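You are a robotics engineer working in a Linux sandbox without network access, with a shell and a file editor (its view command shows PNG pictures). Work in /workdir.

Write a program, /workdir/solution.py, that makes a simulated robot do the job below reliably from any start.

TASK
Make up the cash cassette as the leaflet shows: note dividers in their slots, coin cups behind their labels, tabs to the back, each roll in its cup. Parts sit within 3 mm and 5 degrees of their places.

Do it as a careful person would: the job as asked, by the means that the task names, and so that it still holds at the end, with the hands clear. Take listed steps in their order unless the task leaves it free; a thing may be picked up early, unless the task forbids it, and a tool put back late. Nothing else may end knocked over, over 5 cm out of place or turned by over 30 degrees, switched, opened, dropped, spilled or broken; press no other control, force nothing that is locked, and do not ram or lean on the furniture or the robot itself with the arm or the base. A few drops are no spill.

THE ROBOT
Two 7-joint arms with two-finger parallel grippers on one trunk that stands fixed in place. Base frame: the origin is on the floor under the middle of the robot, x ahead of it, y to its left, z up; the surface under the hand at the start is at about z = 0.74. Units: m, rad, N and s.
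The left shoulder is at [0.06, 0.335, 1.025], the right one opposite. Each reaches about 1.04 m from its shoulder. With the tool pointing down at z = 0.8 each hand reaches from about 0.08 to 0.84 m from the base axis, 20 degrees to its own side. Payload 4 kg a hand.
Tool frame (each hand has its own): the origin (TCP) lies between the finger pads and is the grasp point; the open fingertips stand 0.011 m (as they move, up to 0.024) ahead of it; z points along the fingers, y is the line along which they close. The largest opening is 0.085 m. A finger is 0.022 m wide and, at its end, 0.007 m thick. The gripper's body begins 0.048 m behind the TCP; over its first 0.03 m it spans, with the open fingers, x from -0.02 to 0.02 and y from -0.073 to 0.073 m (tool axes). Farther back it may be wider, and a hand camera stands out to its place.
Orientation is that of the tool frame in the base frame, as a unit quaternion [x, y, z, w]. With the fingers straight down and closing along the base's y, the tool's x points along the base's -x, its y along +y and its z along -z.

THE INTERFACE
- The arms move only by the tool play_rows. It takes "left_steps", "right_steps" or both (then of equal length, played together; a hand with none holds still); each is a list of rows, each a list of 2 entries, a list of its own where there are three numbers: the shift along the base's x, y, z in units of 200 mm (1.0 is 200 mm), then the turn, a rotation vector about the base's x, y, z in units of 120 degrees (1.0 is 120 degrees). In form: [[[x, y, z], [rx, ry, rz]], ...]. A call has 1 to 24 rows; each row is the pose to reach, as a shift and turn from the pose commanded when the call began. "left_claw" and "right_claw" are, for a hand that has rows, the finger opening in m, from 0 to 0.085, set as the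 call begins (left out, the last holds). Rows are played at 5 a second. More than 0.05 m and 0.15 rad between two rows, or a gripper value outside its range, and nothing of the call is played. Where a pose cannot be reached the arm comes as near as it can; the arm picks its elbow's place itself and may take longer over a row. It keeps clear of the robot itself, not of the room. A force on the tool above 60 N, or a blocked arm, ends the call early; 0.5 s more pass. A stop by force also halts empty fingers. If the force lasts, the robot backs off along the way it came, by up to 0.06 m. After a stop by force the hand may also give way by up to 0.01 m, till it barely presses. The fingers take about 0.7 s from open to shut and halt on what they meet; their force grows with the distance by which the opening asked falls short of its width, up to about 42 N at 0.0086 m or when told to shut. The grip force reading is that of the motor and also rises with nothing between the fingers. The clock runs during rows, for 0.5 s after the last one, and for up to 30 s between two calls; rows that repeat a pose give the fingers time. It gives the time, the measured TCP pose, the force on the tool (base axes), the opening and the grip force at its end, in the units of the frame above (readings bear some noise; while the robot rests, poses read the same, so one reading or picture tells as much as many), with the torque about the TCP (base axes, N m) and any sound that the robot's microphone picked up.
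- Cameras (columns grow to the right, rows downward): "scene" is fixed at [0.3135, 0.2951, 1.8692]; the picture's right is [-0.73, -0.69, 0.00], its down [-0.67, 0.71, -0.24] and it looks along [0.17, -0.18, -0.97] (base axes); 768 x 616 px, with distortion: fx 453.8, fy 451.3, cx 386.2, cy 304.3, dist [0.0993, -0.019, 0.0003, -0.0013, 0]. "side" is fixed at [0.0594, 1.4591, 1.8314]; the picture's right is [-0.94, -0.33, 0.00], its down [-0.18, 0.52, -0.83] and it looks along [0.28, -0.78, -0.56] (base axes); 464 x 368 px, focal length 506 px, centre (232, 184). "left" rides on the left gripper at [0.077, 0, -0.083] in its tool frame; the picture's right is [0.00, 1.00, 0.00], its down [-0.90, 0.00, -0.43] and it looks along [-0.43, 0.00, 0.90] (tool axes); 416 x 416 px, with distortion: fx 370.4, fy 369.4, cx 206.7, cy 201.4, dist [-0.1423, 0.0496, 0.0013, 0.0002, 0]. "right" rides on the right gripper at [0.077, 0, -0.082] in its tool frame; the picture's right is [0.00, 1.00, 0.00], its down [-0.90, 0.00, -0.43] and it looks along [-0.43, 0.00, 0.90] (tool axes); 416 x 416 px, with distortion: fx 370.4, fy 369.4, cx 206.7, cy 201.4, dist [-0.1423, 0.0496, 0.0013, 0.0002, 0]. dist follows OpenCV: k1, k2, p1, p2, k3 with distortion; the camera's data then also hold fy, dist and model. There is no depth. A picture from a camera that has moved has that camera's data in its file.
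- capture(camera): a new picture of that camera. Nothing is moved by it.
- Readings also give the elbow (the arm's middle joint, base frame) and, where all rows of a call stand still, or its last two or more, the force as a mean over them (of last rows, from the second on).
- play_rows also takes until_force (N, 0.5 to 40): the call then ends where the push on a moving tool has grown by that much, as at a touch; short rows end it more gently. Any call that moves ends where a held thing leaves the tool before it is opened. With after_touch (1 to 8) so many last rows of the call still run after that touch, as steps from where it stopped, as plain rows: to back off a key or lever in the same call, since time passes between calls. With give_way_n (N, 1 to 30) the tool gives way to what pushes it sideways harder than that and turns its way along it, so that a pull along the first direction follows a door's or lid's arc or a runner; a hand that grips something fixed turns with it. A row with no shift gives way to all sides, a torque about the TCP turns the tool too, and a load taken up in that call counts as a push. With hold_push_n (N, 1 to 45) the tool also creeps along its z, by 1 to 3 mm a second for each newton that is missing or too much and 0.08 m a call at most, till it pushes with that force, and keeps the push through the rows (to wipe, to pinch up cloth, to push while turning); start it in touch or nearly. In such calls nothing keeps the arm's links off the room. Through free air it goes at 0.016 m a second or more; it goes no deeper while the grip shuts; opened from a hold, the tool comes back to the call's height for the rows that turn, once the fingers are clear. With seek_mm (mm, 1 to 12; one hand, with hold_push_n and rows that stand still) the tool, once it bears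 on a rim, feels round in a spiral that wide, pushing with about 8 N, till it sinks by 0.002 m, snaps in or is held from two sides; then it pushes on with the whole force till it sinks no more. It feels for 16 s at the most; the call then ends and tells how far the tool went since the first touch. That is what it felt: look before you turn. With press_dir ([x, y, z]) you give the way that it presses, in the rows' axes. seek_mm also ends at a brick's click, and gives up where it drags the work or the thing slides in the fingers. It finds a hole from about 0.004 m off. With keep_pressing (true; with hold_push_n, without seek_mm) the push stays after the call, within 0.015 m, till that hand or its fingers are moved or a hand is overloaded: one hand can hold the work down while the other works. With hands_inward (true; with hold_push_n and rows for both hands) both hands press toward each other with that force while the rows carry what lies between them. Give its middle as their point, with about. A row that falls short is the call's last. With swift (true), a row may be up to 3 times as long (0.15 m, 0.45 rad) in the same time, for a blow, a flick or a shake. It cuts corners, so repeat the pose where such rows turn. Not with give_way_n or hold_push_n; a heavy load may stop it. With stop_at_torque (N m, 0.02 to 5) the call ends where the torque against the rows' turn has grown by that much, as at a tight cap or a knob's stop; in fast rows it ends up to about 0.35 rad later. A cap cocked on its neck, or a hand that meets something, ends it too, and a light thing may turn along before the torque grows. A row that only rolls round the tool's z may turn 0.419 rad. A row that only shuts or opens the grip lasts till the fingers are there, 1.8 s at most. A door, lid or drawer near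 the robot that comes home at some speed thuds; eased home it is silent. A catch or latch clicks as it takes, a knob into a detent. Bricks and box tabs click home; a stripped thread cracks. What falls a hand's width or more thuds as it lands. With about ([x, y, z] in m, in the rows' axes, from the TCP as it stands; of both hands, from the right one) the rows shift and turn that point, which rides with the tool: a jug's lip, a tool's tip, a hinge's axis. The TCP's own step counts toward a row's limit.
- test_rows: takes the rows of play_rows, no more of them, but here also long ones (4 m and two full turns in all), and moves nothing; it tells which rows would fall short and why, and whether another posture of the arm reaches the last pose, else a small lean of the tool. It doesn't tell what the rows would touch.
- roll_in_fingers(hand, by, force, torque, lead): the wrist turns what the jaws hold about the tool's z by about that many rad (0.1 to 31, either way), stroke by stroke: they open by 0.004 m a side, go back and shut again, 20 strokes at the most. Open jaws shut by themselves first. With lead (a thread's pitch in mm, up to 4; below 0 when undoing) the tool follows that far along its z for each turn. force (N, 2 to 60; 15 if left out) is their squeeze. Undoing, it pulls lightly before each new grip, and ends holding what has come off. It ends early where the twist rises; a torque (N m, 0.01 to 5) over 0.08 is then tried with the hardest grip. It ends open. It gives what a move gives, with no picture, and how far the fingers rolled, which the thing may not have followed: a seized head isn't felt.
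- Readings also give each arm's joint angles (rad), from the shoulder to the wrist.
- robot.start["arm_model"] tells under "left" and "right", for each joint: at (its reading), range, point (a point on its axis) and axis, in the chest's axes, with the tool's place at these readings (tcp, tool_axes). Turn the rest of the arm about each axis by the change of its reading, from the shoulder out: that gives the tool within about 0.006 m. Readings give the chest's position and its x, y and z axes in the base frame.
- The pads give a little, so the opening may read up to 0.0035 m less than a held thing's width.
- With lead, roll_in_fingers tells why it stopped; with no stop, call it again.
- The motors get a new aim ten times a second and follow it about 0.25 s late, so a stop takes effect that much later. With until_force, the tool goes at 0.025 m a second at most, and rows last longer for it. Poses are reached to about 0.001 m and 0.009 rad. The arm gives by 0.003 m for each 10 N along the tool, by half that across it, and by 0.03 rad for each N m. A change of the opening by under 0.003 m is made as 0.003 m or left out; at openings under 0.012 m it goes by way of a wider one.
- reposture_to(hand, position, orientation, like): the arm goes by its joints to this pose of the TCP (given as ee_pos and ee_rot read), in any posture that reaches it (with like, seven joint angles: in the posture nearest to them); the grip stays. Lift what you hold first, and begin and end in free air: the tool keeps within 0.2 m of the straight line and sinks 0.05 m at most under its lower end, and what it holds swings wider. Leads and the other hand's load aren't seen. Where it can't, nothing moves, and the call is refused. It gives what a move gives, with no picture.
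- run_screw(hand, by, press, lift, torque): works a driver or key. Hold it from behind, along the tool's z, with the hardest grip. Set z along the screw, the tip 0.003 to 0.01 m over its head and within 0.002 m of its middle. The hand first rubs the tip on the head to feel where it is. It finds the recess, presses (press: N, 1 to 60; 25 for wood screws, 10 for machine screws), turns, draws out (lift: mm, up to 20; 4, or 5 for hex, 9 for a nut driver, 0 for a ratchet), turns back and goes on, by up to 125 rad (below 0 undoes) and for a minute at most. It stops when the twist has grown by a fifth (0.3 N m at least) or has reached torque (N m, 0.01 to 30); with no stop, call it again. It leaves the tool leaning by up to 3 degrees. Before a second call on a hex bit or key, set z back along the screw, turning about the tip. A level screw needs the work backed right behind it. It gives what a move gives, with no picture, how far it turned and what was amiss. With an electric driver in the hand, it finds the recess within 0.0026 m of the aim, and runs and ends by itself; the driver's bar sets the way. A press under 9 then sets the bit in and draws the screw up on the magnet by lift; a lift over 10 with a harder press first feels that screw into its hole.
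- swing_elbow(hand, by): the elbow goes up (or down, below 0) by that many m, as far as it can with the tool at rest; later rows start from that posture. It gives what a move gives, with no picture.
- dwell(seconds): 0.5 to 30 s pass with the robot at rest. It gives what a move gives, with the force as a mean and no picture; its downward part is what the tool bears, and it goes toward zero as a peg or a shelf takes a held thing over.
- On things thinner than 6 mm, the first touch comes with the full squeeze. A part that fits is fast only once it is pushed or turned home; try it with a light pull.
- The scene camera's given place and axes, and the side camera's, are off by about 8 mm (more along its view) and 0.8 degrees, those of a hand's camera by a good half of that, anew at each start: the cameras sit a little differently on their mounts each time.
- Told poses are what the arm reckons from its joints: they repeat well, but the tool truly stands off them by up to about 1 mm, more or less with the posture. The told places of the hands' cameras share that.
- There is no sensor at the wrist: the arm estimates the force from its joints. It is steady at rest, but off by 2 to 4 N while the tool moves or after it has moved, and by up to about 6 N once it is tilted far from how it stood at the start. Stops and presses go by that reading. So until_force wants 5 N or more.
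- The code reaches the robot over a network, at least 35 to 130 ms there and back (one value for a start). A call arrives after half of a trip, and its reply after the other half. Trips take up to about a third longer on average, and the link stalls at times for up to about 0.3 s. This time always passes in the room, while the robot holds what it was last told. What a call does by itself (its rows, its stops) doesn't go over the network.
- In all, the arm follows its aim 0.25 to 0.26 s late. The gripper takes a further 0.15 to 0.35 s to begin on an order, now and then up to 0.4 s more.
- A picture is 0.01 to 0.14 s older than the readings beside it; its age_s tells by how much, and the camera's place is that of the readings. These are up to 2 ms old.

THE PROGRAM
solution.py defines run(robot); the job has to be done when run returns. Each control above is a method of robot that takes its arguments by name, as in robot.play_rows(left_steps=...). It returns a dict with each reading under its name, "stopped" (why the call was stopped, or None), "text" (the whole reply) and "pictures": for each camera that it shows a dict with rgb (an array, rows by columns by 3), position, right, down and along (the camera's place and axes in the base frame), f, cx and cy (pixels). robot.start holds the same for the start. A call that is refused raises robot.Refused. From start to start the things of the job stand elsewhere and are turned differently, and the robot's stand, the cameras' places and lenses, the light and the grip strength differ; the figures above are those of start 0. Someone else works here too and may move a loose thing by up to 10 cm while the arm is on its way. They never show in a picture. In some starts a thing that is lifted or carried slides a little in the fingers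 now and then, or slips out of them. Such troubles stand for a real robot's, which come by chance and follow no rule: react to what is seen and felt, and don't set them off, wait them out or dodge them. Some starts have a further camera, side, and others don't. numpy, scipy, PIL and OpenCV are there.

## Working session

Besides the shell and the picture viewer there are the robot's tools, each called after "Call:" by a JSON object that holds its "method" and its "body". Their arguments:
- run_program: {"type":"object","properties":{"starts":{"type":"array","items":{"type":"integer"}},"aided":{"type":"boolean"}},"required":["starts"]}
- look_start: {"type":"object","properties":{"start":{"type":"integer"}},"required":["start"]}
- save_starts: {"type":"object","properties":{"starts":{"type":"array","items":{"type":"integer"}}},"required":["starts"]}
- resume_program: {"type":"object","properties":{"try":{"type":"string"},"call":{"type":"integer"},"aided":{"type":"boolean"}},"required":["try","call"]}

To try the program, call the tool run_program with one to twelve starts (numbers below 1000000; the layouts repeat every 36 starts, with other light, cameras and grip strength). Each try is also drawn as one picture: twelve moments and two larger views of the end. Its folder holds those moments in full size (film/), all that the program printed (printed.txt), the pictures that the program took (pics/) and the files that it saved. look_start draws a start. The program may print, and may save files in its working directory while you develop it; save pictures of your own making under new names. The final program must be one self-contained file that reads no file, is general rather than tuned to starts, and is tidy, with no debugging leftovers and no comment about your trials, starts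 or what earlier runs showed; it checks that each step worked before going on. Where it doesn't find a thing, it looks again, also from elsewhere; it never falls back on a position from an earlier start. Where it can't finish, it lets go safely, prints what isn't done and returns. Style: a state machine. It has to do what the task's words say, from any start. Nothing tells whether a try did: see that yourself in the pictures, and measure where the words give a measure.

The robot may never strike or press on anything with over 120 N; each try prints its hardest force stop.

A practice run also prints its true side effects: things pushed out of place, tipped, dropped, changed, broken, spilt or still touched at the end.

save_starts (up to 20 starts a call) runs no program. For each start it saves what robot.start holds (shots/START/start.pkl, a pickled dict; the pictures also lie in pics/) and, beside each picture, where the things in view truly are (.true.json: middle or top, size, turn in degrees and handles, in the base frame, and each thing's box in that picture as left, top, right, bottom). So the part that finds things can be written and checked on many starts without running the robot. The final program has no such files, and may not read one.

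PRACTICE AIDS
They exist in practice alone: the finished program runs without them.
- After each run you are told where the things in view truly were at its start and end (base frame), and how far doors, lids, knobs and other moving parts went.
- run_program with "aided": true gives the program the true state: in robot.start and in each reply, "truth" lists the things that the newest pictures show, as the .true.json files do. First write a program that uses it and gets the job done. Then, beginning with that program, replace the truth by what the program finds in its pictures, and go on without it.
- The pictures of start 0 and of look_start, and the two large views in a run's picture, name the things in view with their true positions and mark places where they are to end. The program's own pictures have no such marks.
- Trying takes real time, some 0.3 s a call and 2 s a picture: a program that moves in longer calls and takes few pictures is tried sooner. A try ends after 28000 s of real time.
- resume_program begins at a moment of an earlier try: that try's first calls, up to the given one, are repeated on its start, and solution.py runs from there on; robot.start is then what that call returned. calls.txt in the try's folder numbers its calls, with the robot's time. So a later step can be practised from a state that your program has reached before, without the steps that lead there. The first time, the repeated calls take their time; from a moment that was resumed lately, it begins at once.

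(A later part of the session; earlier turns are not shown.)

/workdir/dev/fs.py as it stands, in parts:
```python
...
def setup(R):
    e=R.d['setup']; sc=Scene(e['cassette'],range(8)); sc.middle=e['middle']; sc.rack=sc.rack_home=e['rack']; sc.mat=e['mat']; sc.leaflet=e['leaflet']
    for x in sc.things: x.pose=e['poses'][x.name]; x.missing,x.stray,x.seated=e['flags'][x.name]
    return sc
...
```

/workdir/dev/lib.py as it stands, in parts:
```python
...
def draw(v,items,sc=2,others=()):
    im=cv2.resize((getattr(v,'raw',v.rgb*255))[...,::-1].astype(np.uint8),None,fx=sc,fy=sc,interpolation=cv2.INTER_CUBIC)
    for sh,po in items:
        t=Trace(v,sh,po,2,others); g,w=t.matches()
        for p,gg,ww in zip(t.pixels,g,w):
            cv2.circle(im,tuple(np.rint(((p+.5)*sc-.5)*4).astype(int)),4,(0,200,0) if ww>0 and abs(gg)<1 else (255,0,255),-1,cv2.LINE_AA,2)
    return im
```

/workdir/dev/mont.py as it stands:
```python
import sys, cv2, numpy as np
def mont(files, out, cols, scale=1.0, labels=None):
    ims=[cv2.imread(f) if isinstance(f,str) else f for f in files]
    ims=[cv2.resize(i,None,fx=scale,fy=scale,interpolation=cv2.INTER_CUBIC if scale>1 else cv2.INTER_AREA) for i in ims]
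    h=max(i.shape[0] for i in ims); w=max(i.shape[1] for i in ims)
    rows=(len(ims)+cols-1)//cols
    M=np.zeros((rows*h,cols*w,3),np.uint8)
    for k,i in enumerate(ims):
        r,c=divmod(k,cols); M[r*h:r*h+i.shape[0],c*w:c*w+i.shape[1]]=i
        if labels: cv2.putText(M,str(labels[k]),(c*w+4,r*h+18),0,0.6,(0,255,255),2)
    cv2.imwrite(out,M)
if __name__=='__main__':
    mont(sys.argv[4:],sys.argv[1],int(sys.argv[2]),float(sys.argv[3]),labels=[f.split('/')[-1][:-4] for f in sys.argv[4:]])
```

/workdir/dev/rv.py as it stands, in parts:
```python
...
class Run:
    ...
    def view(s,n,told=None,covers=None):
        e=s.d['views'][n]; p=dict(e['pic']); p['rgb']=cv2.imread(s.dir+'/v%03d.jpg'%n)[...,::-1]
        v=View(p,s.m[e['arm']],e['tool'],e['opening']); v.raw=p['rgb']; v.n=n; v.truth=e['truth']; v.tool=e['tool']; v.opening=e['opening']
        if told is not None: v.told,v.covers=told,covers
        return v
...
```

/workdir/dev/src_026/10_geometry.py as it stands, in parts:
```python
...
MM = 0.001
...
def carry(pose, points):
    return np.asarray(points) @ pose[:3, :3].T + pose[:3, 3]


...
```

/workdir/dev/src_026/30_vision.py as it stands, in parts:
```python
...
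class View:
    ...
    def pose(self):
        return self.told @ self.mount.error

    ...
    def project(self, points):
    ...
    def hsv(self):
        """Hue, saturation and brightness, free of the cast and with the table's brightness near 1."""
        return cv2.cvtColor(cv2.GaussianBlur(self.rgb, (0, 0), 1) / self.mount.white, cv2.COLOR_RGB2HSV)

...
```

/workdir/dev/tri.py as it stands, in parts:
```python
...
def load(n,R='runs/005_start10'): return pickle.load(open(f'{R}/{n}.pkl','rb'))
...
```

```bash
cd /workdir/dev && head -32 ../runs/029_start355/log.txt | grep -v anchor | cut -c1-120; X='anchor|WEAK|fingers|carry>ALIGN|set_down|hunt>PLAN|20 ct roll MISSING' W=125 ./lg 029_start355 '^10 CT ROLL' 'zzz' | head -70
```

```text
   reposture left
   reposture right
   cal left [628.9 -48.6   0. ] [ -4.8  -0.7 -11.7   0.3   0.1   0.1] [109.  98.  90.] [0 1 2 3 4 5 6 7]
   update v11 missing ['2 ct cup']
   cal right [628.2 -49.1   0.3] [ 0.6  0.7 -3.7 -0.  -0.8 -0.1] [107. 102.  96.] [0 1 2 3 4 5 6 7]
   rack v19 [False] [ 781.4 -383.5 -104.5] ['err[ 0.4  1.5 -0. ] yaw1 tilt0']
   update v19 missing ['20 ct roll']
   rack v20 [False] [ 780.9 -383.9 -104.4] ['err[-0.1  1.  -0. ] yaw1 tilt0']
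   update v20 missing ['20 ct roll']
   rack v21 [True] [ 780.9 -383.9 -104.4] ['err[-0.1  1.  -0. ] yaw1 tilt0']
   update v21 missing ['right note divider', 'middle note divider', 'left note divider', '20 ct roll']
   rack v22 [False] [ 780.6 -384.  -104.3] ['err[-0.4  0.9 -0. ] yaw1 tilt0']
   update v22 missing ['20 ct roll']
   rack v23 [False] [ 781.4 -384.5 -104.3] ['err[ 0.4  0.4 -0. ] yaw1 tilt0']
   update v23 missing ['20 ct roll']
   rack v24 [True] [ 781.4 -384.5 -104.3] ['err[ 0.4  0.4 -0. ] yaw1 tilt0']
   update v24 missing ['right note divider', 'middle note divider', 'left note divider', '20 ct roll']
   leaflet True [259.5 -66.6  -4.4]
 set_up>CHOOSE #49 cpu42.9 
      right note divider err[ 0.4  0.4 -0. ] yaw1 tilt0
      middle note divider err[ 0.4  0.5 -0. ] yaw1 tilt0
      left note divider err[ 0.4  1.6 -0. ] yaw1 tilt0
      1 ct cup err[-1.6  1.3  0. ] yaw-0 tilt0
      2 ct cup err[-1.   0.9 -0. ] yaw0 tilt0
      5 ct cup err[-1.2  0.5  0. ] yaw-0 tilt0
      10 ct cup err[-1.5  0.8  0. ] yaw-0 tilt0
      20 ct cup err[-0.9  0.9  0. ] yaw-0 tilt0
      50 ct cup err[-1.4  0.8  0. ] yaw0 tilt0
      1 euro cup err[-1.2  0.6  0. ] yaw-0 tilt0
      2 euro cup err[-0.9  0.3  0. ] yaw0 tilt0
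      1 ct roll err[0.4 1.8 0. ] yaw0 tilt90
      2 ct roll err[ 1.1  1.4 -0.7] yaw0 tilt90
10 CT ROLL try 1 #555 t1108
 fit v220 q0.99 s1.00 tint1.00 d [0.5 0.8 0. 0. 0. 0.3] err[1. 0.9 -0.2] yaw1 tilt90
 update v220 missing ['20 ct roll']
 plan>GRASP #558 r w20 tip[0 0 -5] z[0. 0. -1.] cost7.0
 SAG 3
 fit v223 q0.76 s0.62 tint1.00 d [0.4 -0.2 -1.6 -0. -0.6 0.] err[-0.1 0.7 0.9] yaw0 tilt90
 fit v223 q0.76 s0.62 tint1.00 d [0.8 -0.1 -1.1 0. -0.7 0.] err[-0.1 0.7 0.9] yaw0 tilt90
 fit v223 q0.75 s0.62 tint1.00 d [0.9 -0.1 10.9 -0. -0.7 0.] err[-0.1 0.7 0.9] yaw0 tilt90
 fit v223 q0.52 s0.69 tint1.00 d [-10.7 1.2 -12.2 -0. -1.2 0.7] err[-11.6 2. -34.3] yaw1 tilt90
 fit v223 q0.72 s0.72 tint0.53 d [19.2 -1.5 22.4 -0.1 2.4 -1.1] err[18.6 -0.4 14.9] yaw-1 tilt90
 fit v225 q0.91 s0.62 tint1.00 d [-0.1 0. 0. -0. 0.4 0.1] err[0.3 0.5 0.6] yaw-0 tilt90
 fit v225 q0.91 s0.62 tint1.00 d [0.7 -0.1 -1. 0. -0.3 0.1] err[0.3 0.5 0.6] yaw-0 tilt90
 fit v225 q0.91 s0.62 tint1.00 d [0.6 -0. 11. 0. -0.4 0.1] err[0.3 0.5 0.6] yaw-0 tilt90
 fit v225 q0.42 s0.82 tint1.00 d [-6.7 1.8 1.5 0. -2.3 0.6] err[-7.1 2.4 -20.8] yaw1 tilt90
 fit v225 q0.87 s0.64 tint1.00 d [-0.1 -0.1 10. 0. 0.3 0.4] err[0.3 0.4 0.5] yaw0 tilt90
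 lower>CHECK #576 F[-0.2 -1.8 0.7] w29.3
 fit v227 q0.88 s1.00 tint0.94 d [0.5 1.4 0.9 0. -0.2 -0.2] err[0.8 0.5 0.5] yaw0 tilt90
 check>CHOOSE #578 off 0.0 mm 0.3 deg
20 CT ROLL try 1 #578 t1155
 update v228 missing ['20 ct roll']
 update v229 missing ['20 ct roll']
 fit v231 q0.45 s1.00 tint0.72 d [2.5 4.2 0. 0. 0. 2.] err[6.4 78.9 0.] yaw0 tilt90
 update v231 missing ['20 ct roll']
 update v232 missing ['20 ct roll']
 fit v234 q0.54 s1.00 tint0.71 d [-0.3 1.1 0. 0. 0. 1.1] err[6.9 78.8 0.] yaw0 tilt90
 update v234 missing ['20 ct roll']
 update v235 missing ['20 ct roll']
 update v236 missing ['20 ct roll']
 fit v238 q0.38 s1.00 tint0.84 d [4.1 7.5 0. 0. 0. 1.9] err[-14. -64.5 0.] yaw1 tilt90
 update v238 missing ['20 ct roll']
 find>HUNT #601 cpu7.1 
 hunt>CHOOSE #776 cpu196.5 
50 CT ROLL try 1 #776 t1605
 reposture left
 fit v326 q1.00 s1.00 tint1.00 d [0. -0.6 0. 0. 0. -0.] 
 update v326 missing ['20 ct roll']
 plan>GRASP #780 r w25 tip[0 0 -8] z[0. 0. -1.] cost5.8
 SAG 6
 fit v329 q0.97 s0.71 tint0.94 d [0.5 -0.1 -4.4 0. -0.3 0.1] 
 fit v331 q0.83 s0.64 tint0.95 d [-0.3 -0. 0. -0. 0.4 -0.] 
 lower>CHECK #798 F[-0.6 -1. -1.5] w34.0
 fit v333 q0.91 s0.85 tint0.86 d [0.3 0.5 0.6 -0. -0.2 0.1] 
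 check>CHOOSE #800 off 0.0 mm 0.2 deg
1 EURO ROLL try 1 #800 t1653
 fit v334 q0.83 s1.00 tint0.72 d [1.3 -0.6 0. 0. 0. -0.2] 
 update v334 missing ['20 ct roll']
 plan>GRASP #803 r w24 tip[0 0 -10] z[0. 0. -1.] cost5.3
 SAG 5
 fit v337 q0.65 s0.63 tint0.00 d [-0.5 -0.1 -6. 0. 2.9 0.2] 
 fit v337 q0.65 s0.63 tint0.00 d [-0.6 -0.1 -6.4 0. 2.7 0.2] 
 fit v337 q0.65 s0.63 tint0.00 d [-0.6 -0. 5.6 0. 2.7 0.1] 
 fit v337 q0.38 s0.92 tint0.47 d [11. 1.7 -7.1 -0.1 -9.6 0.8] 
 fit v337 q0.63 s0.83 tint0.01 d [27.5 -0.7 8.5 -0.2 12.1 -1.] 
 fit v339 q0.54 s0.63 tint0.01 d [-0.1 -0. -0.1 -0. 0.5 0.7] 
 fit v339 q0.59 s0.64 tint0.01 d [1.4 0.5 -3.4 -0. -0.7 0.9] 
 fit v339 q0.62 s0.66 tint0.01 d [2. 0.5 8.6 0. -0.6 0.9] 
 fit v339 q0.48 s0.68 tint0.16 d [-0.8 -1.4 1.4 0. 1.8 0.] 
 fit v339 q0.73 s0.63 tint0.36 d [23.9 -1.7 -8.1 -0. 8.6 -1.] 
 fit v341 q0.61 s0.63 tint0.00 d [0.1 -0. 0.3 -0. -0.1 0.] 
 fit v341 q0.60 s0.63 tint0.00 d [-0.8 -0.2 -6.5 0.1 2.9 0.6] 
 fit v341 q0.66 s0.63 tint0.00 d [0.8 -0.6 9.7 0.1 -6. -0.9] 
 fit v341 q0.51 s0.68 tint0.17 d [0.1 -1.4 2.8 0. 1.6 0.1] 
 fit v341 q0.73 s0.62 tint0.26 d [22. -1.8 -7. -0. 9.3 -1.] 
 fit v343 q0.66 s0.63 tint0.02 d [0.6 0.2 2.5 -0. -3.5 0.7] 
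 fit v343 q0.67 s0.63 tint0.01 d [-0.1 0.3 -3.5 -0. -2.6 0.9] 
 fit v343 q0.62 s0.63 tint0.01 d [0.4 0.1 7.5 -0. -0.3 0.7] 
 fit v343 q0.52 s0.68 tint0.20 d [-0.1 -1.5 3.4 0. 1.7 0.] 
 fit v343 q0.67 s0.60 tint0.41 d [25.4 1.6 -6. 0.1 3.6 0.7] 
 #826 STOP  6 (right hand): force
 feel stop: off [-3. 0.4 3.9] F [-3.7 0.5 -1.6] w 22.4
```

```bash
cd /workdir/dev && cat > t.py <<'E'
from fs import *
R=Run('029_start355'); sc=setup(R); v=R.view(19)
for t in sc.things[11:]:
    if t.pose is None: continue
    px=np.rint(v.project(carry(t.pose,t.shape.core))).astype(int); h=v.hsv[px[:,1],px[:,0]]
    print(t.name,t.missing,t.pose[:2,3]/MM,np.percentile(h,[20,50,80],axis=0).T.round(2).tolist())
mont([draw(R.view(n),[(t.shape,t.pose) for t in sc.things[11:] if t.pose is not None]*(n==19),1.5) for n in (19,334)],'/workdir/view/a.png',2,1)
E
OMP_NUM_THREADS=1 python3 t.py; sed -n 260,415p ../src/30_vision.py; grep -n "^ROLL" -B22 -A6 ../src/20_shapes.py | cut -d- -f2- | tail -45
```

```text
1 ct roll False [ 530.37 -419.24] [[210.46, 213.81, 214.23], [0.08, 0.1, 0.1], [0.84, 1.03, 1.04]]
2 ct roll False [ 645.06 -463.64] [[202.16, 205.69, 208.73], [0.04, 0.07, 0.09], [0.93, 1.0, 1.02]]
5 ct roll False [ 639.26 -315.34] [[3.91, 4.24, 4.9], [0.43, 0.47, 0.51], [0.89, 0.93, 0.93]]
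10 ct roll False [ 528.61 -369.37] [[210.91, 211.96, 213.84], [0.51, 0.59, 0.63], [1.0, 1.01, 1.04]]
50 ct roll False [ 532.73 -468.29] [[126.3, 126.64, 127.99], [0.38, 0.48, 0.5], [0.89, 0.95, 0.98]]
1 euro roll False [ 629.67 -414.44] [[40.48, 50.69, 55.36], [0.28, 0.32, 0.42], [0.92, 0.93, 0.93]]
2 euro roll False [ 526.4 -319.5] [[276.87, 278.8, 279.6], [0.43, 0.46, 0.48], [0.97, 1.02, 1.04]]


def print_contrast(views, roll, pose, others):
    """By what share the lettered middle of a wrapper is brighter than its bare ends."""
    shade = np.vstack([unrolled(view, roll, pose, others, 0.6) for view in views])
    ends = np.hstack([shade[:, :6], shade[:, -6:]])
    ratios = shade[:, 12:-12, None] / (ends[:, None] + 1e-6) - 1
    return np.nansum(ratios) / (np.isfinite(ratios).sum() + 1)


def print_agreement(views, roll, pose, others):
    """From 0 to 1, how well the views agree on the lettering of a roll's wrapper."""
    shades = [unrolled(view, roll, pose, others, 0.35) for view in views]
    strokes = [shade[:, 3:] - shade[:, :-3] for shade in shades]

    def agreement(a, b):
        return np.nansum(a * b) / (np.sqrt(np.nansum(a * a + 0 * b) * np.nansum(b * b + 0 * a)) + 0.15)

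    return np.mean([max(agreement(a, np.roll(b, offset, (0, 1))) for offset in itertools.product(range(-2, 3), repeat=2))
                    for a, b in itertools.combinations(strokes, 2)])


def calibrate(views, poses):
    """Solve for the camera's mount and the cassette's pose from views of it from several sides."""
    mount, first = views[0].mount, poses[0]
    values = np.r_[untwist(mount.error), first[:2, 3], heading(first)]

    def place(values):
        return shift(*values[6:8], TABLE) @ turn(z=values[8])

    def misses(values):
        mount.error = twist(values[:6])
        rows = [values[:6] / [0.004, 0.004, 0.006, 0.008, 0.008, 0.008]]
        for trace, (gaps, weights) in found:
            pixels = trace.view.project(carry(place(values), trace.edges.points))
            rows.append((((pixels - trace.pixels) * trace.normals).sum(1) - gaps) * weights)
        return np.concatenate(rows)

    traces = [Trace(view, CASSETTE, pose, 2) for view, pose in zip(views, poses)]
    found = [(trace, trace.matches()) for trace in traces]
    values = least_squares(misses, values, loss="soft_l1", x_scale=0.01).x
    mount.error = twist(values[:6])
    return place(values)


@dataclass(frozen=True)
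class Colour:
    """Ranges of hue (degrees), saturation and brightness."""
    hue: tuple = (0, 360)
    vivid: tuple = (0.33, 1.0)
    shade: tuple = (0.15, 2.0)

    def likeness(self, hsv):
        ranges = np.array([self.hue, self.vivid, self.shade], np.float32)
        beyond = np.abs(wrap(hsv - ranges.mean(1), 360)) - np.ptp(ranges, axis=1) / 2
        return np.exp(-((np.maximum(beyond, 0) / (5, 0.08, 0.08)) ** 2).sum(-1))

    def share(self, view, points):
        """How much of what shows of these points has the colour."""
        columns, rows = np.rint(view.project(points[view.shows(points)])).astype(int).T
        return self.likeness(view.hsv[rows, columns]).mean() if len(rows) else 0.0


def candidates(view, shape, colour, stance, count, turns, known=(), tile=60):
    """Rough poses beside the known things at which the shape might show, in that stance."""
    tint = view.tint(colour)[0].copy()
    for other, pose in known:
        outline = view.project(carry(pose, np.vstack([corners(solid) for solid in other.boxes])))
        cv2.fillConvexPoly(tint, cv2.convexHull(np.clip(outline, -3000, 3000).astype(np.int32)), 0)
    layers = np.concatenate([view.edge_maps, tint[None]])
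    found = []
    for top, left in itertools.product(range(0, view.size[1], tile), range(0, view.size[0], tile)):
        rows, columns = np.nonzero(cv2.blur(tint[top:top + tile, left:left + tile], (9, 9))[::3, ::3] > 0.25)
        if not len(rows):
            continue
        pixels = np.c_[columns * 3 + left, rows * 3 + top]
        for angle in np.arange(turns) * 10 * DEG:
            pose = turn(z=angle) @ stance
            middle = carry(pose, shape.core).mean(0)
            anchor = view.ground(pixels.mean(0), middle[2])
            posed = shift(*(anchor - middle)) @ pose
            edges = shape.edges(carry(inverse(posed), view.pose[:3, 3]), posed[2, :3])
            edges = edges[::max(len(edges.points) // 50, 1)]
            marks = view.project(carry(posed, np.vstack([edges.points, shape.core])))
            n = len(edges.points)
            run = view.project(carry(posed, edges.points + edges.along * MM)) - marks[:n]
            values = view.look_up(layers, np.r_[direction_of(run), [12] * len(shape.core)],
                                  pixels[:, None] + marks - view.project(anchor))
            scores = values[:, :n].mean(1) * (0.3 + values[:, n:].mean(1))
            found.append((scores.max(), pixels[scores.argmax()], pose, middle))
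    return distinct((shift(*(view.ground(pixel, middle[2]) - middle)) @ pose
                     for _, pixel, pose, middle in sorted(found, key=lambda entry: -entry[0])), count, 12 * MM, 25 * DEG)


def lines_in_space(views, colour, longest, count=50):
    """Straight edges with the colour beside them on which the views agree, as frames whose x runs along them."""
    heights, steps = TABLE + np.arange(-2, 125, 1.5)[:, None] * MM, np.linspace(0.05, 0.95, 7)[:, None]
    found = []
    for view in views:
        for start, end in view.segments:
            pixels, aside = start + steps * (end - start), unit(end - start)[::-1] * (3, -3)
            if max(view.look_up(view.tint(colour), 0, pixels + side).mean() for side in (aside, -aside)) < 0.3:
                continue
            starts, ends = np.broadcast_arrays(view.ground(start, heights)[:, None], view.ground(end, heights))
            fits = np.linalg.norm(ends - starts, axis=2) < longest + 6 * MM
            starts, runs = starts[fits][:, None], (ends - starts)[fits][:, None]
            if not fits.any():
                continue
            scores = np.prod([other.edginess(starts + steps * runs, unit(runs)).mean(1) + 0.1
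                              for other in views if other is not view], 0)
            best = scores.argmax()
            way, length = unit(runs[best, 0]), np.linalg.norm(runs[best])
            way *= np.sign(way[0] + way[1] * 0.6)
            side = unit(np.cross(UP, way))
            found.append((scores[best] * np.sqrt(length), length,
                          frame(starts[best, 0] + runs[best, 0] / 2, np.c_[way, side, np.cross(way, side)])))
    found.sort(key=lambda entry: -entry[0])
    kept = distinct((line for _, _, line in found), count, 5 * MM, 4 * DEG)
    return [(line, length) for _, length, line in found if any(line is other for other in kept)]


def laid_on_lines(views, shape, colour, ridges):
    """Guesses, each a pose and shifts of it: one of the shape's long ridges is laid on each line and rolled."""
    longest = np.ptp(shape.bounds[:, 0])
    for line, length in lines_in_space(views, colour, longest):
        play = max(longest - length, 0) / 2
        slides = np.outer(np.linspace(-play, play, int(play / 0.002) + 1), line[:3, 0])
        for roll, ridge in itertools.product(np.arange(0, 360, 9) * DEG, ridges):
            pose = line @ turn(x=roll) @ inverse(ridge)
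            if carry(pose, shape.core)[:, 2].min() > TABLE - 4 * MM:
                yield pose, slides


def slid_along_sight(views, shape, colour):
    """Guesses for a roll: where one seems to lie level in a view, it may be nearer or farther, and pitched."""
    for view in views:
        for pose in candidates(view, shape, colour, shift(z=TABLE + 0.035), 10, 18):
            sight = unit(view.pose[:3, 3] - pose[:3, 3])
            for pitch in np.arange(-60, 61, 7.5) * DEG:
                pitched = pose @ turn(*unit(np.cross(sight @ pose[:3, :3], (1, 0, 0))) * pitch)
                yield pitched, np.array([(sight * nearer + pose[:3, 0] * along) * MM for nearer, along
                                         in itertools.product(range(-30, 46, 3), range(-15, 16, 3))])


def ranked_guesses(views, shape, colour, guesses, enough):
    """The best pose of each guess, in the order of how well outline and colour agree with all the views."""
    found = []
    for pose, slides in guesses:
        edginess = likeness = 0
        for view in views:
            edges = shape.edges(carry(inverse(pose), view.pose[:3, 3]), pose[2, :3], 3)
            edginess += view.edginess(carry(pose, edges.points) + slides[:, None], edges.along @ pose[:3, :3].T).mean(1)
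            likeness += view.look_up(view.tint(colour), 0, view.project(carry(pose, shape.core) + slides[:, None])).mean(1)
        scores = edginess * (1 + np.minimum(likeness, enough * len(views)))
        found.append((scores.max(), frame(slides[scores.argmax()]) @ pose))
    return [pose for _, pose in sorted(found, key=lambda entry: -entry[0])]
FLOOR, RIB, LEDGE, WALL = 7, 21.4, 22.7, 34.2
LABELS = [box(-147, -130.8, y - 19.15, y + 19.15, LEDGE, LEDGE) for y in BAY_SIDES]
COMB = [(-177.5, -91.75), (-84.25, -3.75), (3.75, 84.25), (91.75, 177.5)]
BAY_FLOORS = [box(-126.8, -15.3, y - 20.4, y + 20.4, FLOOR + 0.5, FLOOR + 0.5) for y in BAY_SIDES]
CASSETTE_FLOOR = box(-128.7, 145.3, -177.5, 177.5, 0, FLOOR)
CASSETTE = Solid(
    [box(-149, -128.7, -180, 180, 0, LEDGE), CASSETTE_FLOOR,
     box(-128.7, 148.7, -180, -177.5, 3, WALL), box(-128.7, 148.7, 177.5, 180, 3, WALL),
     box(-13.6, -10.9, -177.5, 177.5, FLOOR, WALL), box(145.3, 148.7, -177.5, 177.5, 0, WALL)]
    + [box(x0, x1, y0, y1, FLOOR, WALL) for x0, x1 in ((-10.9, -5.9), (139.7, 145.3)) for y0, y1 in COMB]
    + [box(-128.7, -13.6, y - 0.65, y + 0.65, FLOOR, RIB) for y in BAY_SIDES[1:] + 22],
    prints=LABELS + BAY_FLOORS, spacing=5 * MM, lying_edges_only=True)

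# A cup's x points to its tab.
RIM, TAB = 30, 54
CUP = Solid([box(-55, 55, -20, -17.1, 1.8, RIM), box(-55, 55, 17.1, 20, 1.8, RIM),
             box(-55, -52.2, -17.1, 17.1, 0, RIM), box(52.3, 55, -17.1, 17.1, 0, TAB),
             box(-52.2, 52.3, -17.1, 17.1, 0, 3)], spacing=3 * MM)
DIVIDER = Plate(box(-77.4, 77.4, -1.45, 1.45, -24, 24), 6.5 * MM)
RACK = Solid([box(-50, 50, y0, y1, 0, 18.4) for y0, y1 in ((-48, -34), (-30, -2), (2, 30), (34, 48))])
RACK_SLOTS = [shift(0, y * MM, 29 * MM) for y in (-32, 0, 32)]
SLOT_PLAY = shift(z=-17 * MM) @ turn(x=4 * DEG) @ shift(z=17 * MM)
153:ROLLS = [Cylinder(*size) for size in ((16.7, 84), (19.2, 84), (21.7, 84), (20.2, 77.7),
                                      (22.7, 86.1), (24.7, 95.7), (23.7, 58.8), (26.2, 55.5))]

# The leaflet leans back on a stand. Its z runs up the sheet; it shows eight dark drawings on white paper.
LEAFLET = np.array([box(-6, 170, -216, 216, 0, 311)])
LEAFLET_LEAN = 30 * DEG
DRAWINGS = np.vstack([lattice(box(0, 0, y - 52, y + 52, z - 26, z + 26), (1, 5, 3))
```

View /workdir/view/a.png

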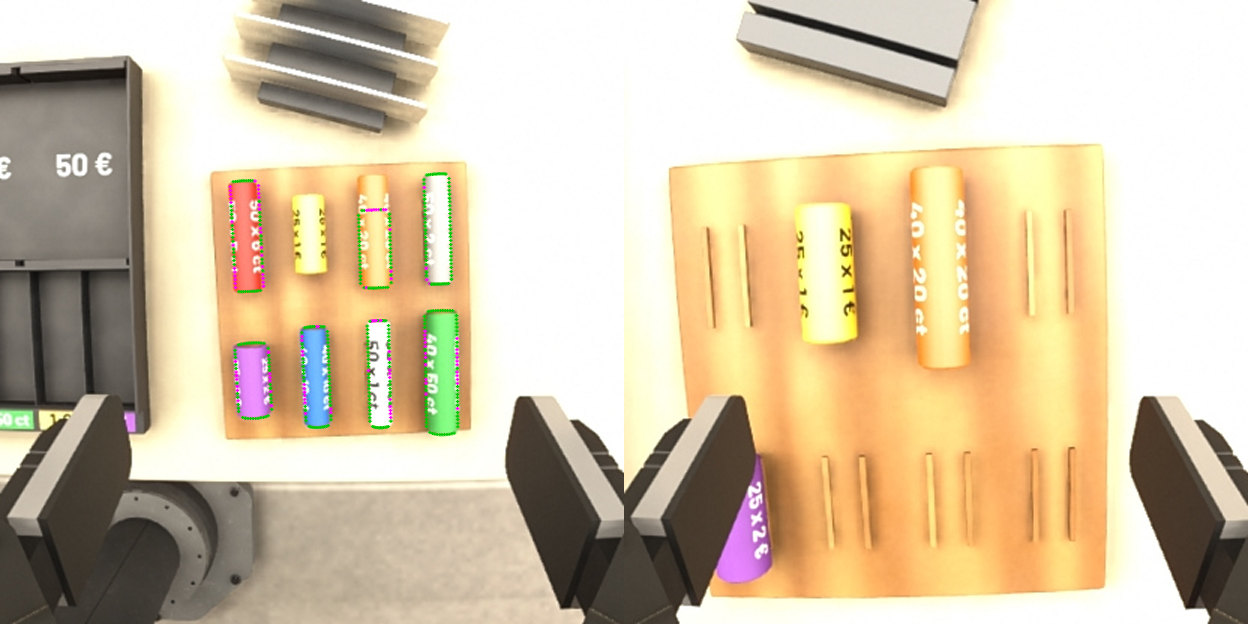

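```bash
cd /workdir/dev && ls ../shots | wc -l; ls ../shots | sort -n | tr '\n' ' '; ls ../shots/$(ls ../shots | head -1) ../shots/$(ls ../shots | head -1)/pics; cat > t.py <<'E'
import glob,pickle,numpy as np,cv2
rows={}
for d in sorted(glob.glob('../runs/0*')):
    if int(d.split('/')[-1][:3])<12: continue
    try: D=pickle.load(open(d+'/data.pkl','rb'))
    except: continue
    for h in('left','right'):
        n=[k for k,v in (D['views'] or {}).items() if v['arm']==h and k>2]
        if n:
            im=cv2.imread(d+'/v%03d.jpg'%n[0])[...,::-1]/255.
            rows[int(d.split('start')[1]),h]=(np.percentile(im[120:260,150:260].reshape(-1,3),40,axis=0),D['mounts'][h][1],(im.min(2)>.97).mean())
print(len(rows))
np.set_printoptions(precision=2,suppress=True)
S=sorted(rows.items(),key=lambda r:r[1][1].mean())
for k,v in S[:6]+S[-16:]: print(k,*v[:2],'%.2f'%v[2])
print(np.percentile([v[1].mean() for v in rows.values()],[5,25,50,75,95]))
E
python3 t.py; grep -n "class Cylinder" -A42 ../src/20_shapes.py | cut -d- -f2-
```

```text
36
0 1 2 3 4 5 6 7 8 9 10 11 12 13 14 15 16 17 18 19 20 21 22 23 24 25 26 27 28 29 30 31 32 33 34 35 ../shots/0:
pics
start.pkl

../shots/0/pics:
000_left.json
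000_left.png
000_left.true.json
000_right.json
000_right.png
000_right.true.json
000_scene.json
000_scene.png
000_scene.true.json
000_side.json
000_side.png
000_side.true.json
206
(280, 'right') [0.24 0.23 0.21] [0.6  0.58 0.55] 0.00
(312, 'right') [0.29 0.27 0.26] [0.72 0.67 0.65] 0.00
(28, 'left') [0.3  0.29 0.26] [0.73 0.7  0.65] 0.00
(73, 'left') [0.3  0.28 0.26] [0.76 0.71 0.68] 0.00
(107, 'left') [0.28 0.26 0.24] [0.77 0.72 0.68] 0.00
(107, 'right') [0.27 0.25 0.24] [0.77 0.73 0.68] 0.00
(55, 'left') [0.38 0.37 0.38] [1.   0.99 1.  ] 0.00
(237, 'right') [0.45 0.43 0.41] [1.05 1.   0.95] 0.02
(331, 'left') [0.42 0.42 0.44] [0.98 1.   1.03] 0.00
(108, 'right') [0.48 0.48 0.47] [1. 1. 1.] 0.11
(297, 'right') [0.44 0.44 0.43] [0.99 1.02 1.  ] 0.03
(26, 'left') [0.45 0.42 0.4 ] [1.08 0.99 0.96] 0.00
(224, 'left') [0.5  0.47 0.45] [1.06 1.   0.97] 0.01
(26, 'right') [0.49 0.45 0.42] [1.1  1.   0.94] 0.01
(329, 'left') [0.49 0.49 0.47] [1.04 1.03 0.97] 0.11
(331, 'right') [0.44 0.44 0.45] [1.   1.   1.05] 0.06
(355, 'right') [0.42 0.4  0.37] [1.07 1.02 0.96] 0.07
(91, 'left') [0.45 0.41 0.4 ] [1.09 1.   0.96] 0.00
(247, 'left') [0.39 0.4  0.4 ] [1.   1.02 1.03] 0.07
(18, 'right') [0.38 0.39 0.42] [0.98 1.03 1.09] 0.04
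(55, 'right') [0.38 0.4  0.42] [0.99 1.03 1.08] 0.09
(227, 'left') [0.49 0.45 0.42] [1.16 1.08 1.  ] 0.15
[0.75 0.85 0.9  0.96 1.01]
89:class Cylinder:
    """A roll, lying along its own x."""

    def __init__(self, diameter, length):
        self.radius, self.length = diameter * MM / 2, length * MM
        self.bounds = self.body = np.outer([-1, 1], [self.length / 2, self.radius, self.radius])
        self.boxes = self.bounds[None]
        self.core = lattice(self.bounds * [1.15, 1, 1], (7, 3, 1))
        self.skin = (self.radius * self._spokes(np.arange(-120, 121, 6) * DEG + np.pi / 2)[:, None]
                     + np.outer(np.arange(4 - length / 2, length / 2 - 4, 0.75), (MM, 0, 0)))

    @staticmethod
    def _spokes(angles):
        return np.c_[np.zeros(len(angles)), np.cos(angles), np.sin(angles)]

    def edges(self, eye, up, every=1):
        """Its outline from the eye, and that of the coin that shows in the wrapper's end."""
        axis = np.array([1.0, 0.0, 0.0])
        end = axis * self.length / 2
        facing = np.arctan2(eye[2], eye[1])
        half = np.arccos(min(self.radius / np.hypot(eye[1], eye[2]), 1))
        points, along = [], []
        for side in (-1, 1):
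            flank = self.radius * self._spokes([facing + side * half])[0]
            points.append(dotted(flank - end, flank + end, 3 * MM))
            along.append(np.tile(axis, (len(points[-1]), 1)))
            middle = facing + np.pi * (side * eye[0] > self.length / 2)
            spokes = self._spokes(middle + np.arcsin(np.linspace(-0.8, 0.8, 11)))
            points.append(side * end + spokes * (self.radius - 0.6 * MM))
            along.append(np.cross(axis, spokes))
            if unit(eye - side * end)[0] * side > 0.2:
                spokes = self._spokes(np.arange(16) * np.pi / 8)
                points.append(side * end + spokes * (self.radius - 2.3 * MM))
                along.append(np.cross(axis, spokes))
        points = np.vstack(points)
        return Edges(points, np.vstack(along), np.zeros_like(points))[::every]


# The cassette's x runs from its middle to its back, its y to its left; z = 0 is the table.
BAY_SIDES = (3.5 - np.arange(8)) * 44
SLOT_SIDES = (88, 0, -88)
BAY_MIDDLE, SLOT_MIDDLE = -71, 67.15
FLOOR, RIB, LEDGE, WALL = 7, 21.4, 22.7, 34.2
```

Call:
{"method": "save_starts", "body": {"starts": [355,1000,1001,1002,1003,1004,1005,1006,1007,1008,1009,1010,1011,1012,1013,1014,1015,1016,1017,1018]}}

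```text
shots/355: start.pkl, pics/000_scene.true.json, pics/000_right.true.json, pics/000_left.true.json, pics/000_side.true.json
shots/1000: start.pkl, pics/000_scene.true.json, pics/000_right.true.json, pics/000_left.true.json, pics/000_side.true.json
shots/1001: start.pkl, pics/000_scene.true.json, pics/000_right.true.json, pics/000_left.true.json, pics/000_side.true.json
shots/1002: start.pkl, pics/000_scene.true.json, pics/000_right.true.json, pics/000_left.true.json, pics/000_side.true.json
shots/1003: start.pkl, pics/000_scene.true.json, pics/000_right.true.json, pics/000_left.true.json, pics/000_side.true.json
shots/1004: start.pkl, pics/000_scene.true.json, pics/000_right.true.json, pics/000_left.true.json, pics/000_side.true.json
shots/1005: start.pkl, pics/000_scene.true.json, pics/000_right.true.json, pics/000_left.true.json, pics/000_side.true.json
shots/1006: start.pkl, pics/000_scene.true.json, pics/000_right.true.json, pics/000_left.true.json, pics/000_side.true.json
shots/1007: start.pkl, pics/000_scene.true.json, pics/000_right.true.json, pics/000_left.true.json, pics/000_side.true.json
shots/1008: start.pkl, pics/000_scene.true.json, pics/000_right.true.json, pics/000_left.true.json, pics/000_side.true.json
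shots/1009: start.pkl, pics/000_scene.true.json, pics/000_right.true.json, pics/000_left.true.json, pics/000_side.true.json
shots/1010: start.pkl, pics/000_scene.true.json, pics/000_right.true.json, pics/000_left.true.json, pics/000_side.true.json
shots/1011: start.pkl, pics/000_scene.true.json, pics/000_right.true.json, pics/000_left.true.json, pics/000_side.true.json
shots/1012: start.pkl, pics/000_scene.true.json, pics/000_right.true.json, pics/000_left.true.json, pics/000_side.true.json
shots/1013: start.pkl, pics/000_scene.true.json, pics/000_right.true.json, pics/000_left.true.json, pics/000_side.true.json
shots/1014: start.pkl, pics/000_scene.true.json, pics/000_right.true.json, pics/000_left.true.json, pics/000_side.true.json
shots/1015: start.pkl, pics/000_scene.true.json, pics/000_right.true.json, pics/000_left.true.json, pics/000_side.true.json
shots/1016: start.pkl, pics/000_scene.true.json, pics/000_right.true.json, pics/000_left.true.json, pics/000_side.true.json
shots/1017: start.pkl, pics/000_scene.true.json, pics/000_right.true.json, pics/000_left.true.json, pics/000_side.true.json
shots/1018: start.pkl, pics/000_scene.true.json, pics/000_right.true.json, pics/000_left.true.json, pics/000_side.true.json
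```

Call:
{"method": "save_starts", "body": {"starts": [1019,1020,1021,1022,1023,1024,1025,1026,1027,1028,1029,1030,1031,1032,1033,1034,1035,1036,1037,1038]}}

```text
shots/1019: start.pkl, pics/000_scene.true.json, pics/000_right.true.json, pics/000_left.true.json, pics/000_side.true.json
shots/1020: start.pkl, pics/000_scene.true.json, pics/000_right.true.json, pics/000_left.true.json, pics/000_side.true.json
shots/1021: start.pkl, pics/000_scene.true.json, pics/000_right.true.json, pics/000_left.true.json, pics/000_side.true.json
shots/1022: start.pkl, pics/000_scene.true.json, pics/000_right.true.json, pics/000_left.true.json, pics/000_side.true.json
shots/1023: start.pkl, pics/000_scene.true.json, pics/000_right.true.json, pics/000_left.true.json, pics/000_side.true.json
shots/1024: start.pkl, pics/000_scene.true.json, pics/000_right.true.json, pics/000_left.true.json, pics/000_side.true.json
shots/1025: start.pkl, pics/000_scene.true.json, pics/000_right.true.json, pics/000_left.true.json, pics/000_side.true.json
shots/1026: start.pkl, pics/000_scene.true.json, pics/000_right.true.json, pics/000_left.true.json, pics/000_side.true.json
shots/1027: start.pkl, pics/000_scene.true.json, pics/000_right.true.json, pics/000_left.true.json, pics/000_side.true.json
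shots/1028: start.pkl, pics/000_scene.true.json, pics/000_right.true.json, pics/000_left.true.json, pics/000_side.true.json
shots/1029: start.pkl, pics/000_scene.true.json, pics/000_right.true.json, pics/000_left.true.json, pics/000_side.true.json
shots/1030: start.pkl, pics/000_scene.true.json, pics/000_right.true.json, pics/000_left.true.json, pics/000_side.true.json
shots/1031: start.pkl, pics/000_scene.true.json, pics/000_right.true.json, pics/000_left.true.json, pics/000_side.true.json
shots/1032: start.pkl, pics/000_scene.true.json, pics/000_right.true.json, pics/000_left.true.json, pics/000_side.true.json
shots/1033: start.pkl, pics/000_scene.true.json, pics/000_right.true.json, pics/000_left.true.json, pics/000_side.true.json
shots/1034: start.pkl, pics/000_scene.true.json, pics/000_right.true.json, pics/000_left.true.json, pics/000_side.true.json
shots/1035: start.pkl, pics/000_scene.true.json, pics/000_right.true.json, pics/000_left.true.json, pics/000_side.true.json
shots/1036: start.pkl, pics/000_scene.true.json, pics/000_right.true.json, pics/000_left.true.json, pics/000_side.true.json
shots/1037: start.pkl, pics/000_scene.true.json, pics/000_right.true.json, pics/000_left.true.json, pics/000_side.true.json
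shots/1038: start.pkl, pics/000_scene.true.json, pics/000_right.true.json, pics/000_left.true.json, pics/000_side.true.json
```

Call:
{"method": "save_starts", "body": {"starts": [1039,1040,1041,1042,1043,1044,1045,1046,1047,1048,1049,1050,1051,1052,1053,1054,1055,1056,1057,1058]}}

```text
shots/1039: start.pkl, pics/000_scene.true.json, pics/000_right.true.json, pics/000_left.true.json, pics/000_side.true.json
shots/1040: start.pkl, pics/000_scene.true.json, pics/000_right.true.json, pics/000_left.true.json, pics/000_side.true.json
shots/1041: start.pkl, pics/000_scene.true.json, pics/000_right.true.json, pics/000_left.true.json, pics/000_side.true.json
shots/1042: start.pkl, pics/000_scene.true.json, pics/000_right.true.json, pics/000_left.true.json, pics/000_side.true.json
shots/1043: start.pkl, pics/000_scene.true.json, pics/000_right.true.json, pics/000_left.true.json, pics/000_side.true.json
shots/1044: start.pkl, pics/000_scene.true.json, pics/000_right.true.json, pics/000_left.true.json, pics/000_side.true.json
shots/1045: start.pkl, pics/000_scene.true.json, pics/000_right.true.json, pics/000_left.true.json, pics/000_side.true.json
shots/1046: start.pkl, pics/000_scene.true.json, pics/000_right.true.json, pics/000_left.true.json, pics/000_side.true.json
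shots/1047: start.pkl, pics/000_scene.true.json, pics/000_right.true.json, pics/000_left.true.json, pics/000_side.true.json
shots/1048: start.pkl, pics/000_scene.true.json, pics/000_right.true.json, pics/000_left.true.json, pics/000_side.true.json
shots/1049: start.pkl, pics/000_scene.true.json, pics/000_right.true.json, pics/000_left.true.json, pics/000_side.true.json
shots/1050: start.pkl, pics/000_scene.true.json, pics/000_right.true.json, pics/000_left.true.json, pics/000_side.true.json
shots/1051: start.pkl, pics/000_scene.true.json, pics/000_right.true.json, pics/000_left.true.json, pics/000_side.true.json
shots/1052: start.pkl, pics/000_scene.true.json, pics/000_right.true.json, pics/000_left.true.json, pics/000_side.true.json
shots/1053: start.pkl, pics/000_scene.true.json, pics/000_right.true.json, pics/000_left.true.json, pics/000_side.true.json
shots/1054: start.pkl, pics/000_scene.true.json, pics/000_right.true.json, pics/000_left.true.json, pics/000_side.true.json
shots/1055: start.pkl, pics/000_scene.true.json, pics/000_right.true.json, pics/000_left.true.json, pics/000_side.true.json
shots/1056: start.pkl, pics/000_scene.true.json, pics/000_right.true.json, pics/000_left.true.json, pics/000_side.true.json
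shots/1057: start.pkl, pics/000_scene.true.json, pics/000_right.true.json, pics/000_left.true.json, pics/000_side.true.json
shots/1058: start.pkl, pics/000_scene.true.json, pics/000_right.true.json, pics/000_left.true.json, pics/000_side.true.json
```

```bash
cd /workdir/dev && cat > expo.py <<'E'
import glob,numpy as np,cv2,sys
from mont import mont
rows=[]
for d in glob.glob('../shots/*'):
    for h in('left','right'):
        im=cv2.imread(d+'/pics/000_%s.png'%h); f=im[:260].reshape(-1,3)[:,::-1]/255.
        g=f.mean(1); dark=f[(g<.55)&(g>.12)&(np.ptp(f,axis=1)<.12)]
        rows.append((int(d.split('/')[-1]),h,np.percentile(g,90),(f.min(1)>.96).mean(),np.median(dark[:,0]/dark[:,2]),np.median(dark[:,1]*2/(dark[:,0]+dark[:,2])),np.median(np.abs(cv2.Laplacian(im[:260].mean(2),cv2.CV_64F))),np.percentile(np.abs(cv2.Laplacian(cv2.GaussianBlur(im[:260].mean(2),(0,0),.7),cv2.CV_64F)),99)/np.percentile(np.abs(cv2.Laplacian(cv2.GaussianBlur(im[:260].mean(2),(0,0),2),cv2.CV_64F)),99),im))
ims=[];L=[]
for name,key,n in (('bright',lambda r:-r[2]-r[3],12),('dark',lambda r:r[2],4),('warm',lambda r:-r[4],2),('cold',lambda r:r[4],2),('noisy',lambda r:-r[6]/r[2],2),('blurred',lambda r:r[7],2)):
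    S=sorted(rows,key=key); print(name,' '.join('%d%s:%.2f'%(r[0],r[1][0],abs(key(r))) for r in S[:max(n,6)]),'median %.2f'%abs(key(S[len(S)//2])))
    ims+=[r[-1] for r in S[:n]]; L+=['%s %d%s'%(name,r[0],r[1][0]) for r in S[:n]]
print([(r[1],r[2]+r[3]) for r in rows if r[0]==355])
mont(ims,'/workdir/view/a.png',8,.45,L)
E
python3 expo.py
```

```text
bright 30r:1.19 1008l:1.10 1031l:1.09 1001r:1.09 1054l:1.09 9r:1.02 26r:1.02 10l:1.00 1018r:0.98 21l:0.98 29r:0.98 355r:0.98 median 0.85
dark 1040l:0.68 15l:0.68 28l:0.68 9l:0.69 19l:0.69 1012l:0.70 median 0.85
warm 1022l:1.53 1017l:1.30 1043r:1.29 1r:1.29 31l:1.28 1019r:1.28 median 1.11
cold 1036r:0.85 1024r:0.91 18r:0.91 33r:0.92 1013l:0.93 1013r:0.93 median 1.11
noisy 29l:8.32 1050l:8.31 6l:7.59 1010l:7.52 1058l:7.37 15r:7.34 median 3.86
blurred 1003l:2.71 1031l:2.71 13l:2.76 17r:2.80 1020l:2.83 8l:2.89 median 4.32
[('left', np.float64(0.8815691833932784)), ('right', np.float64(0.979239241307963))]
```

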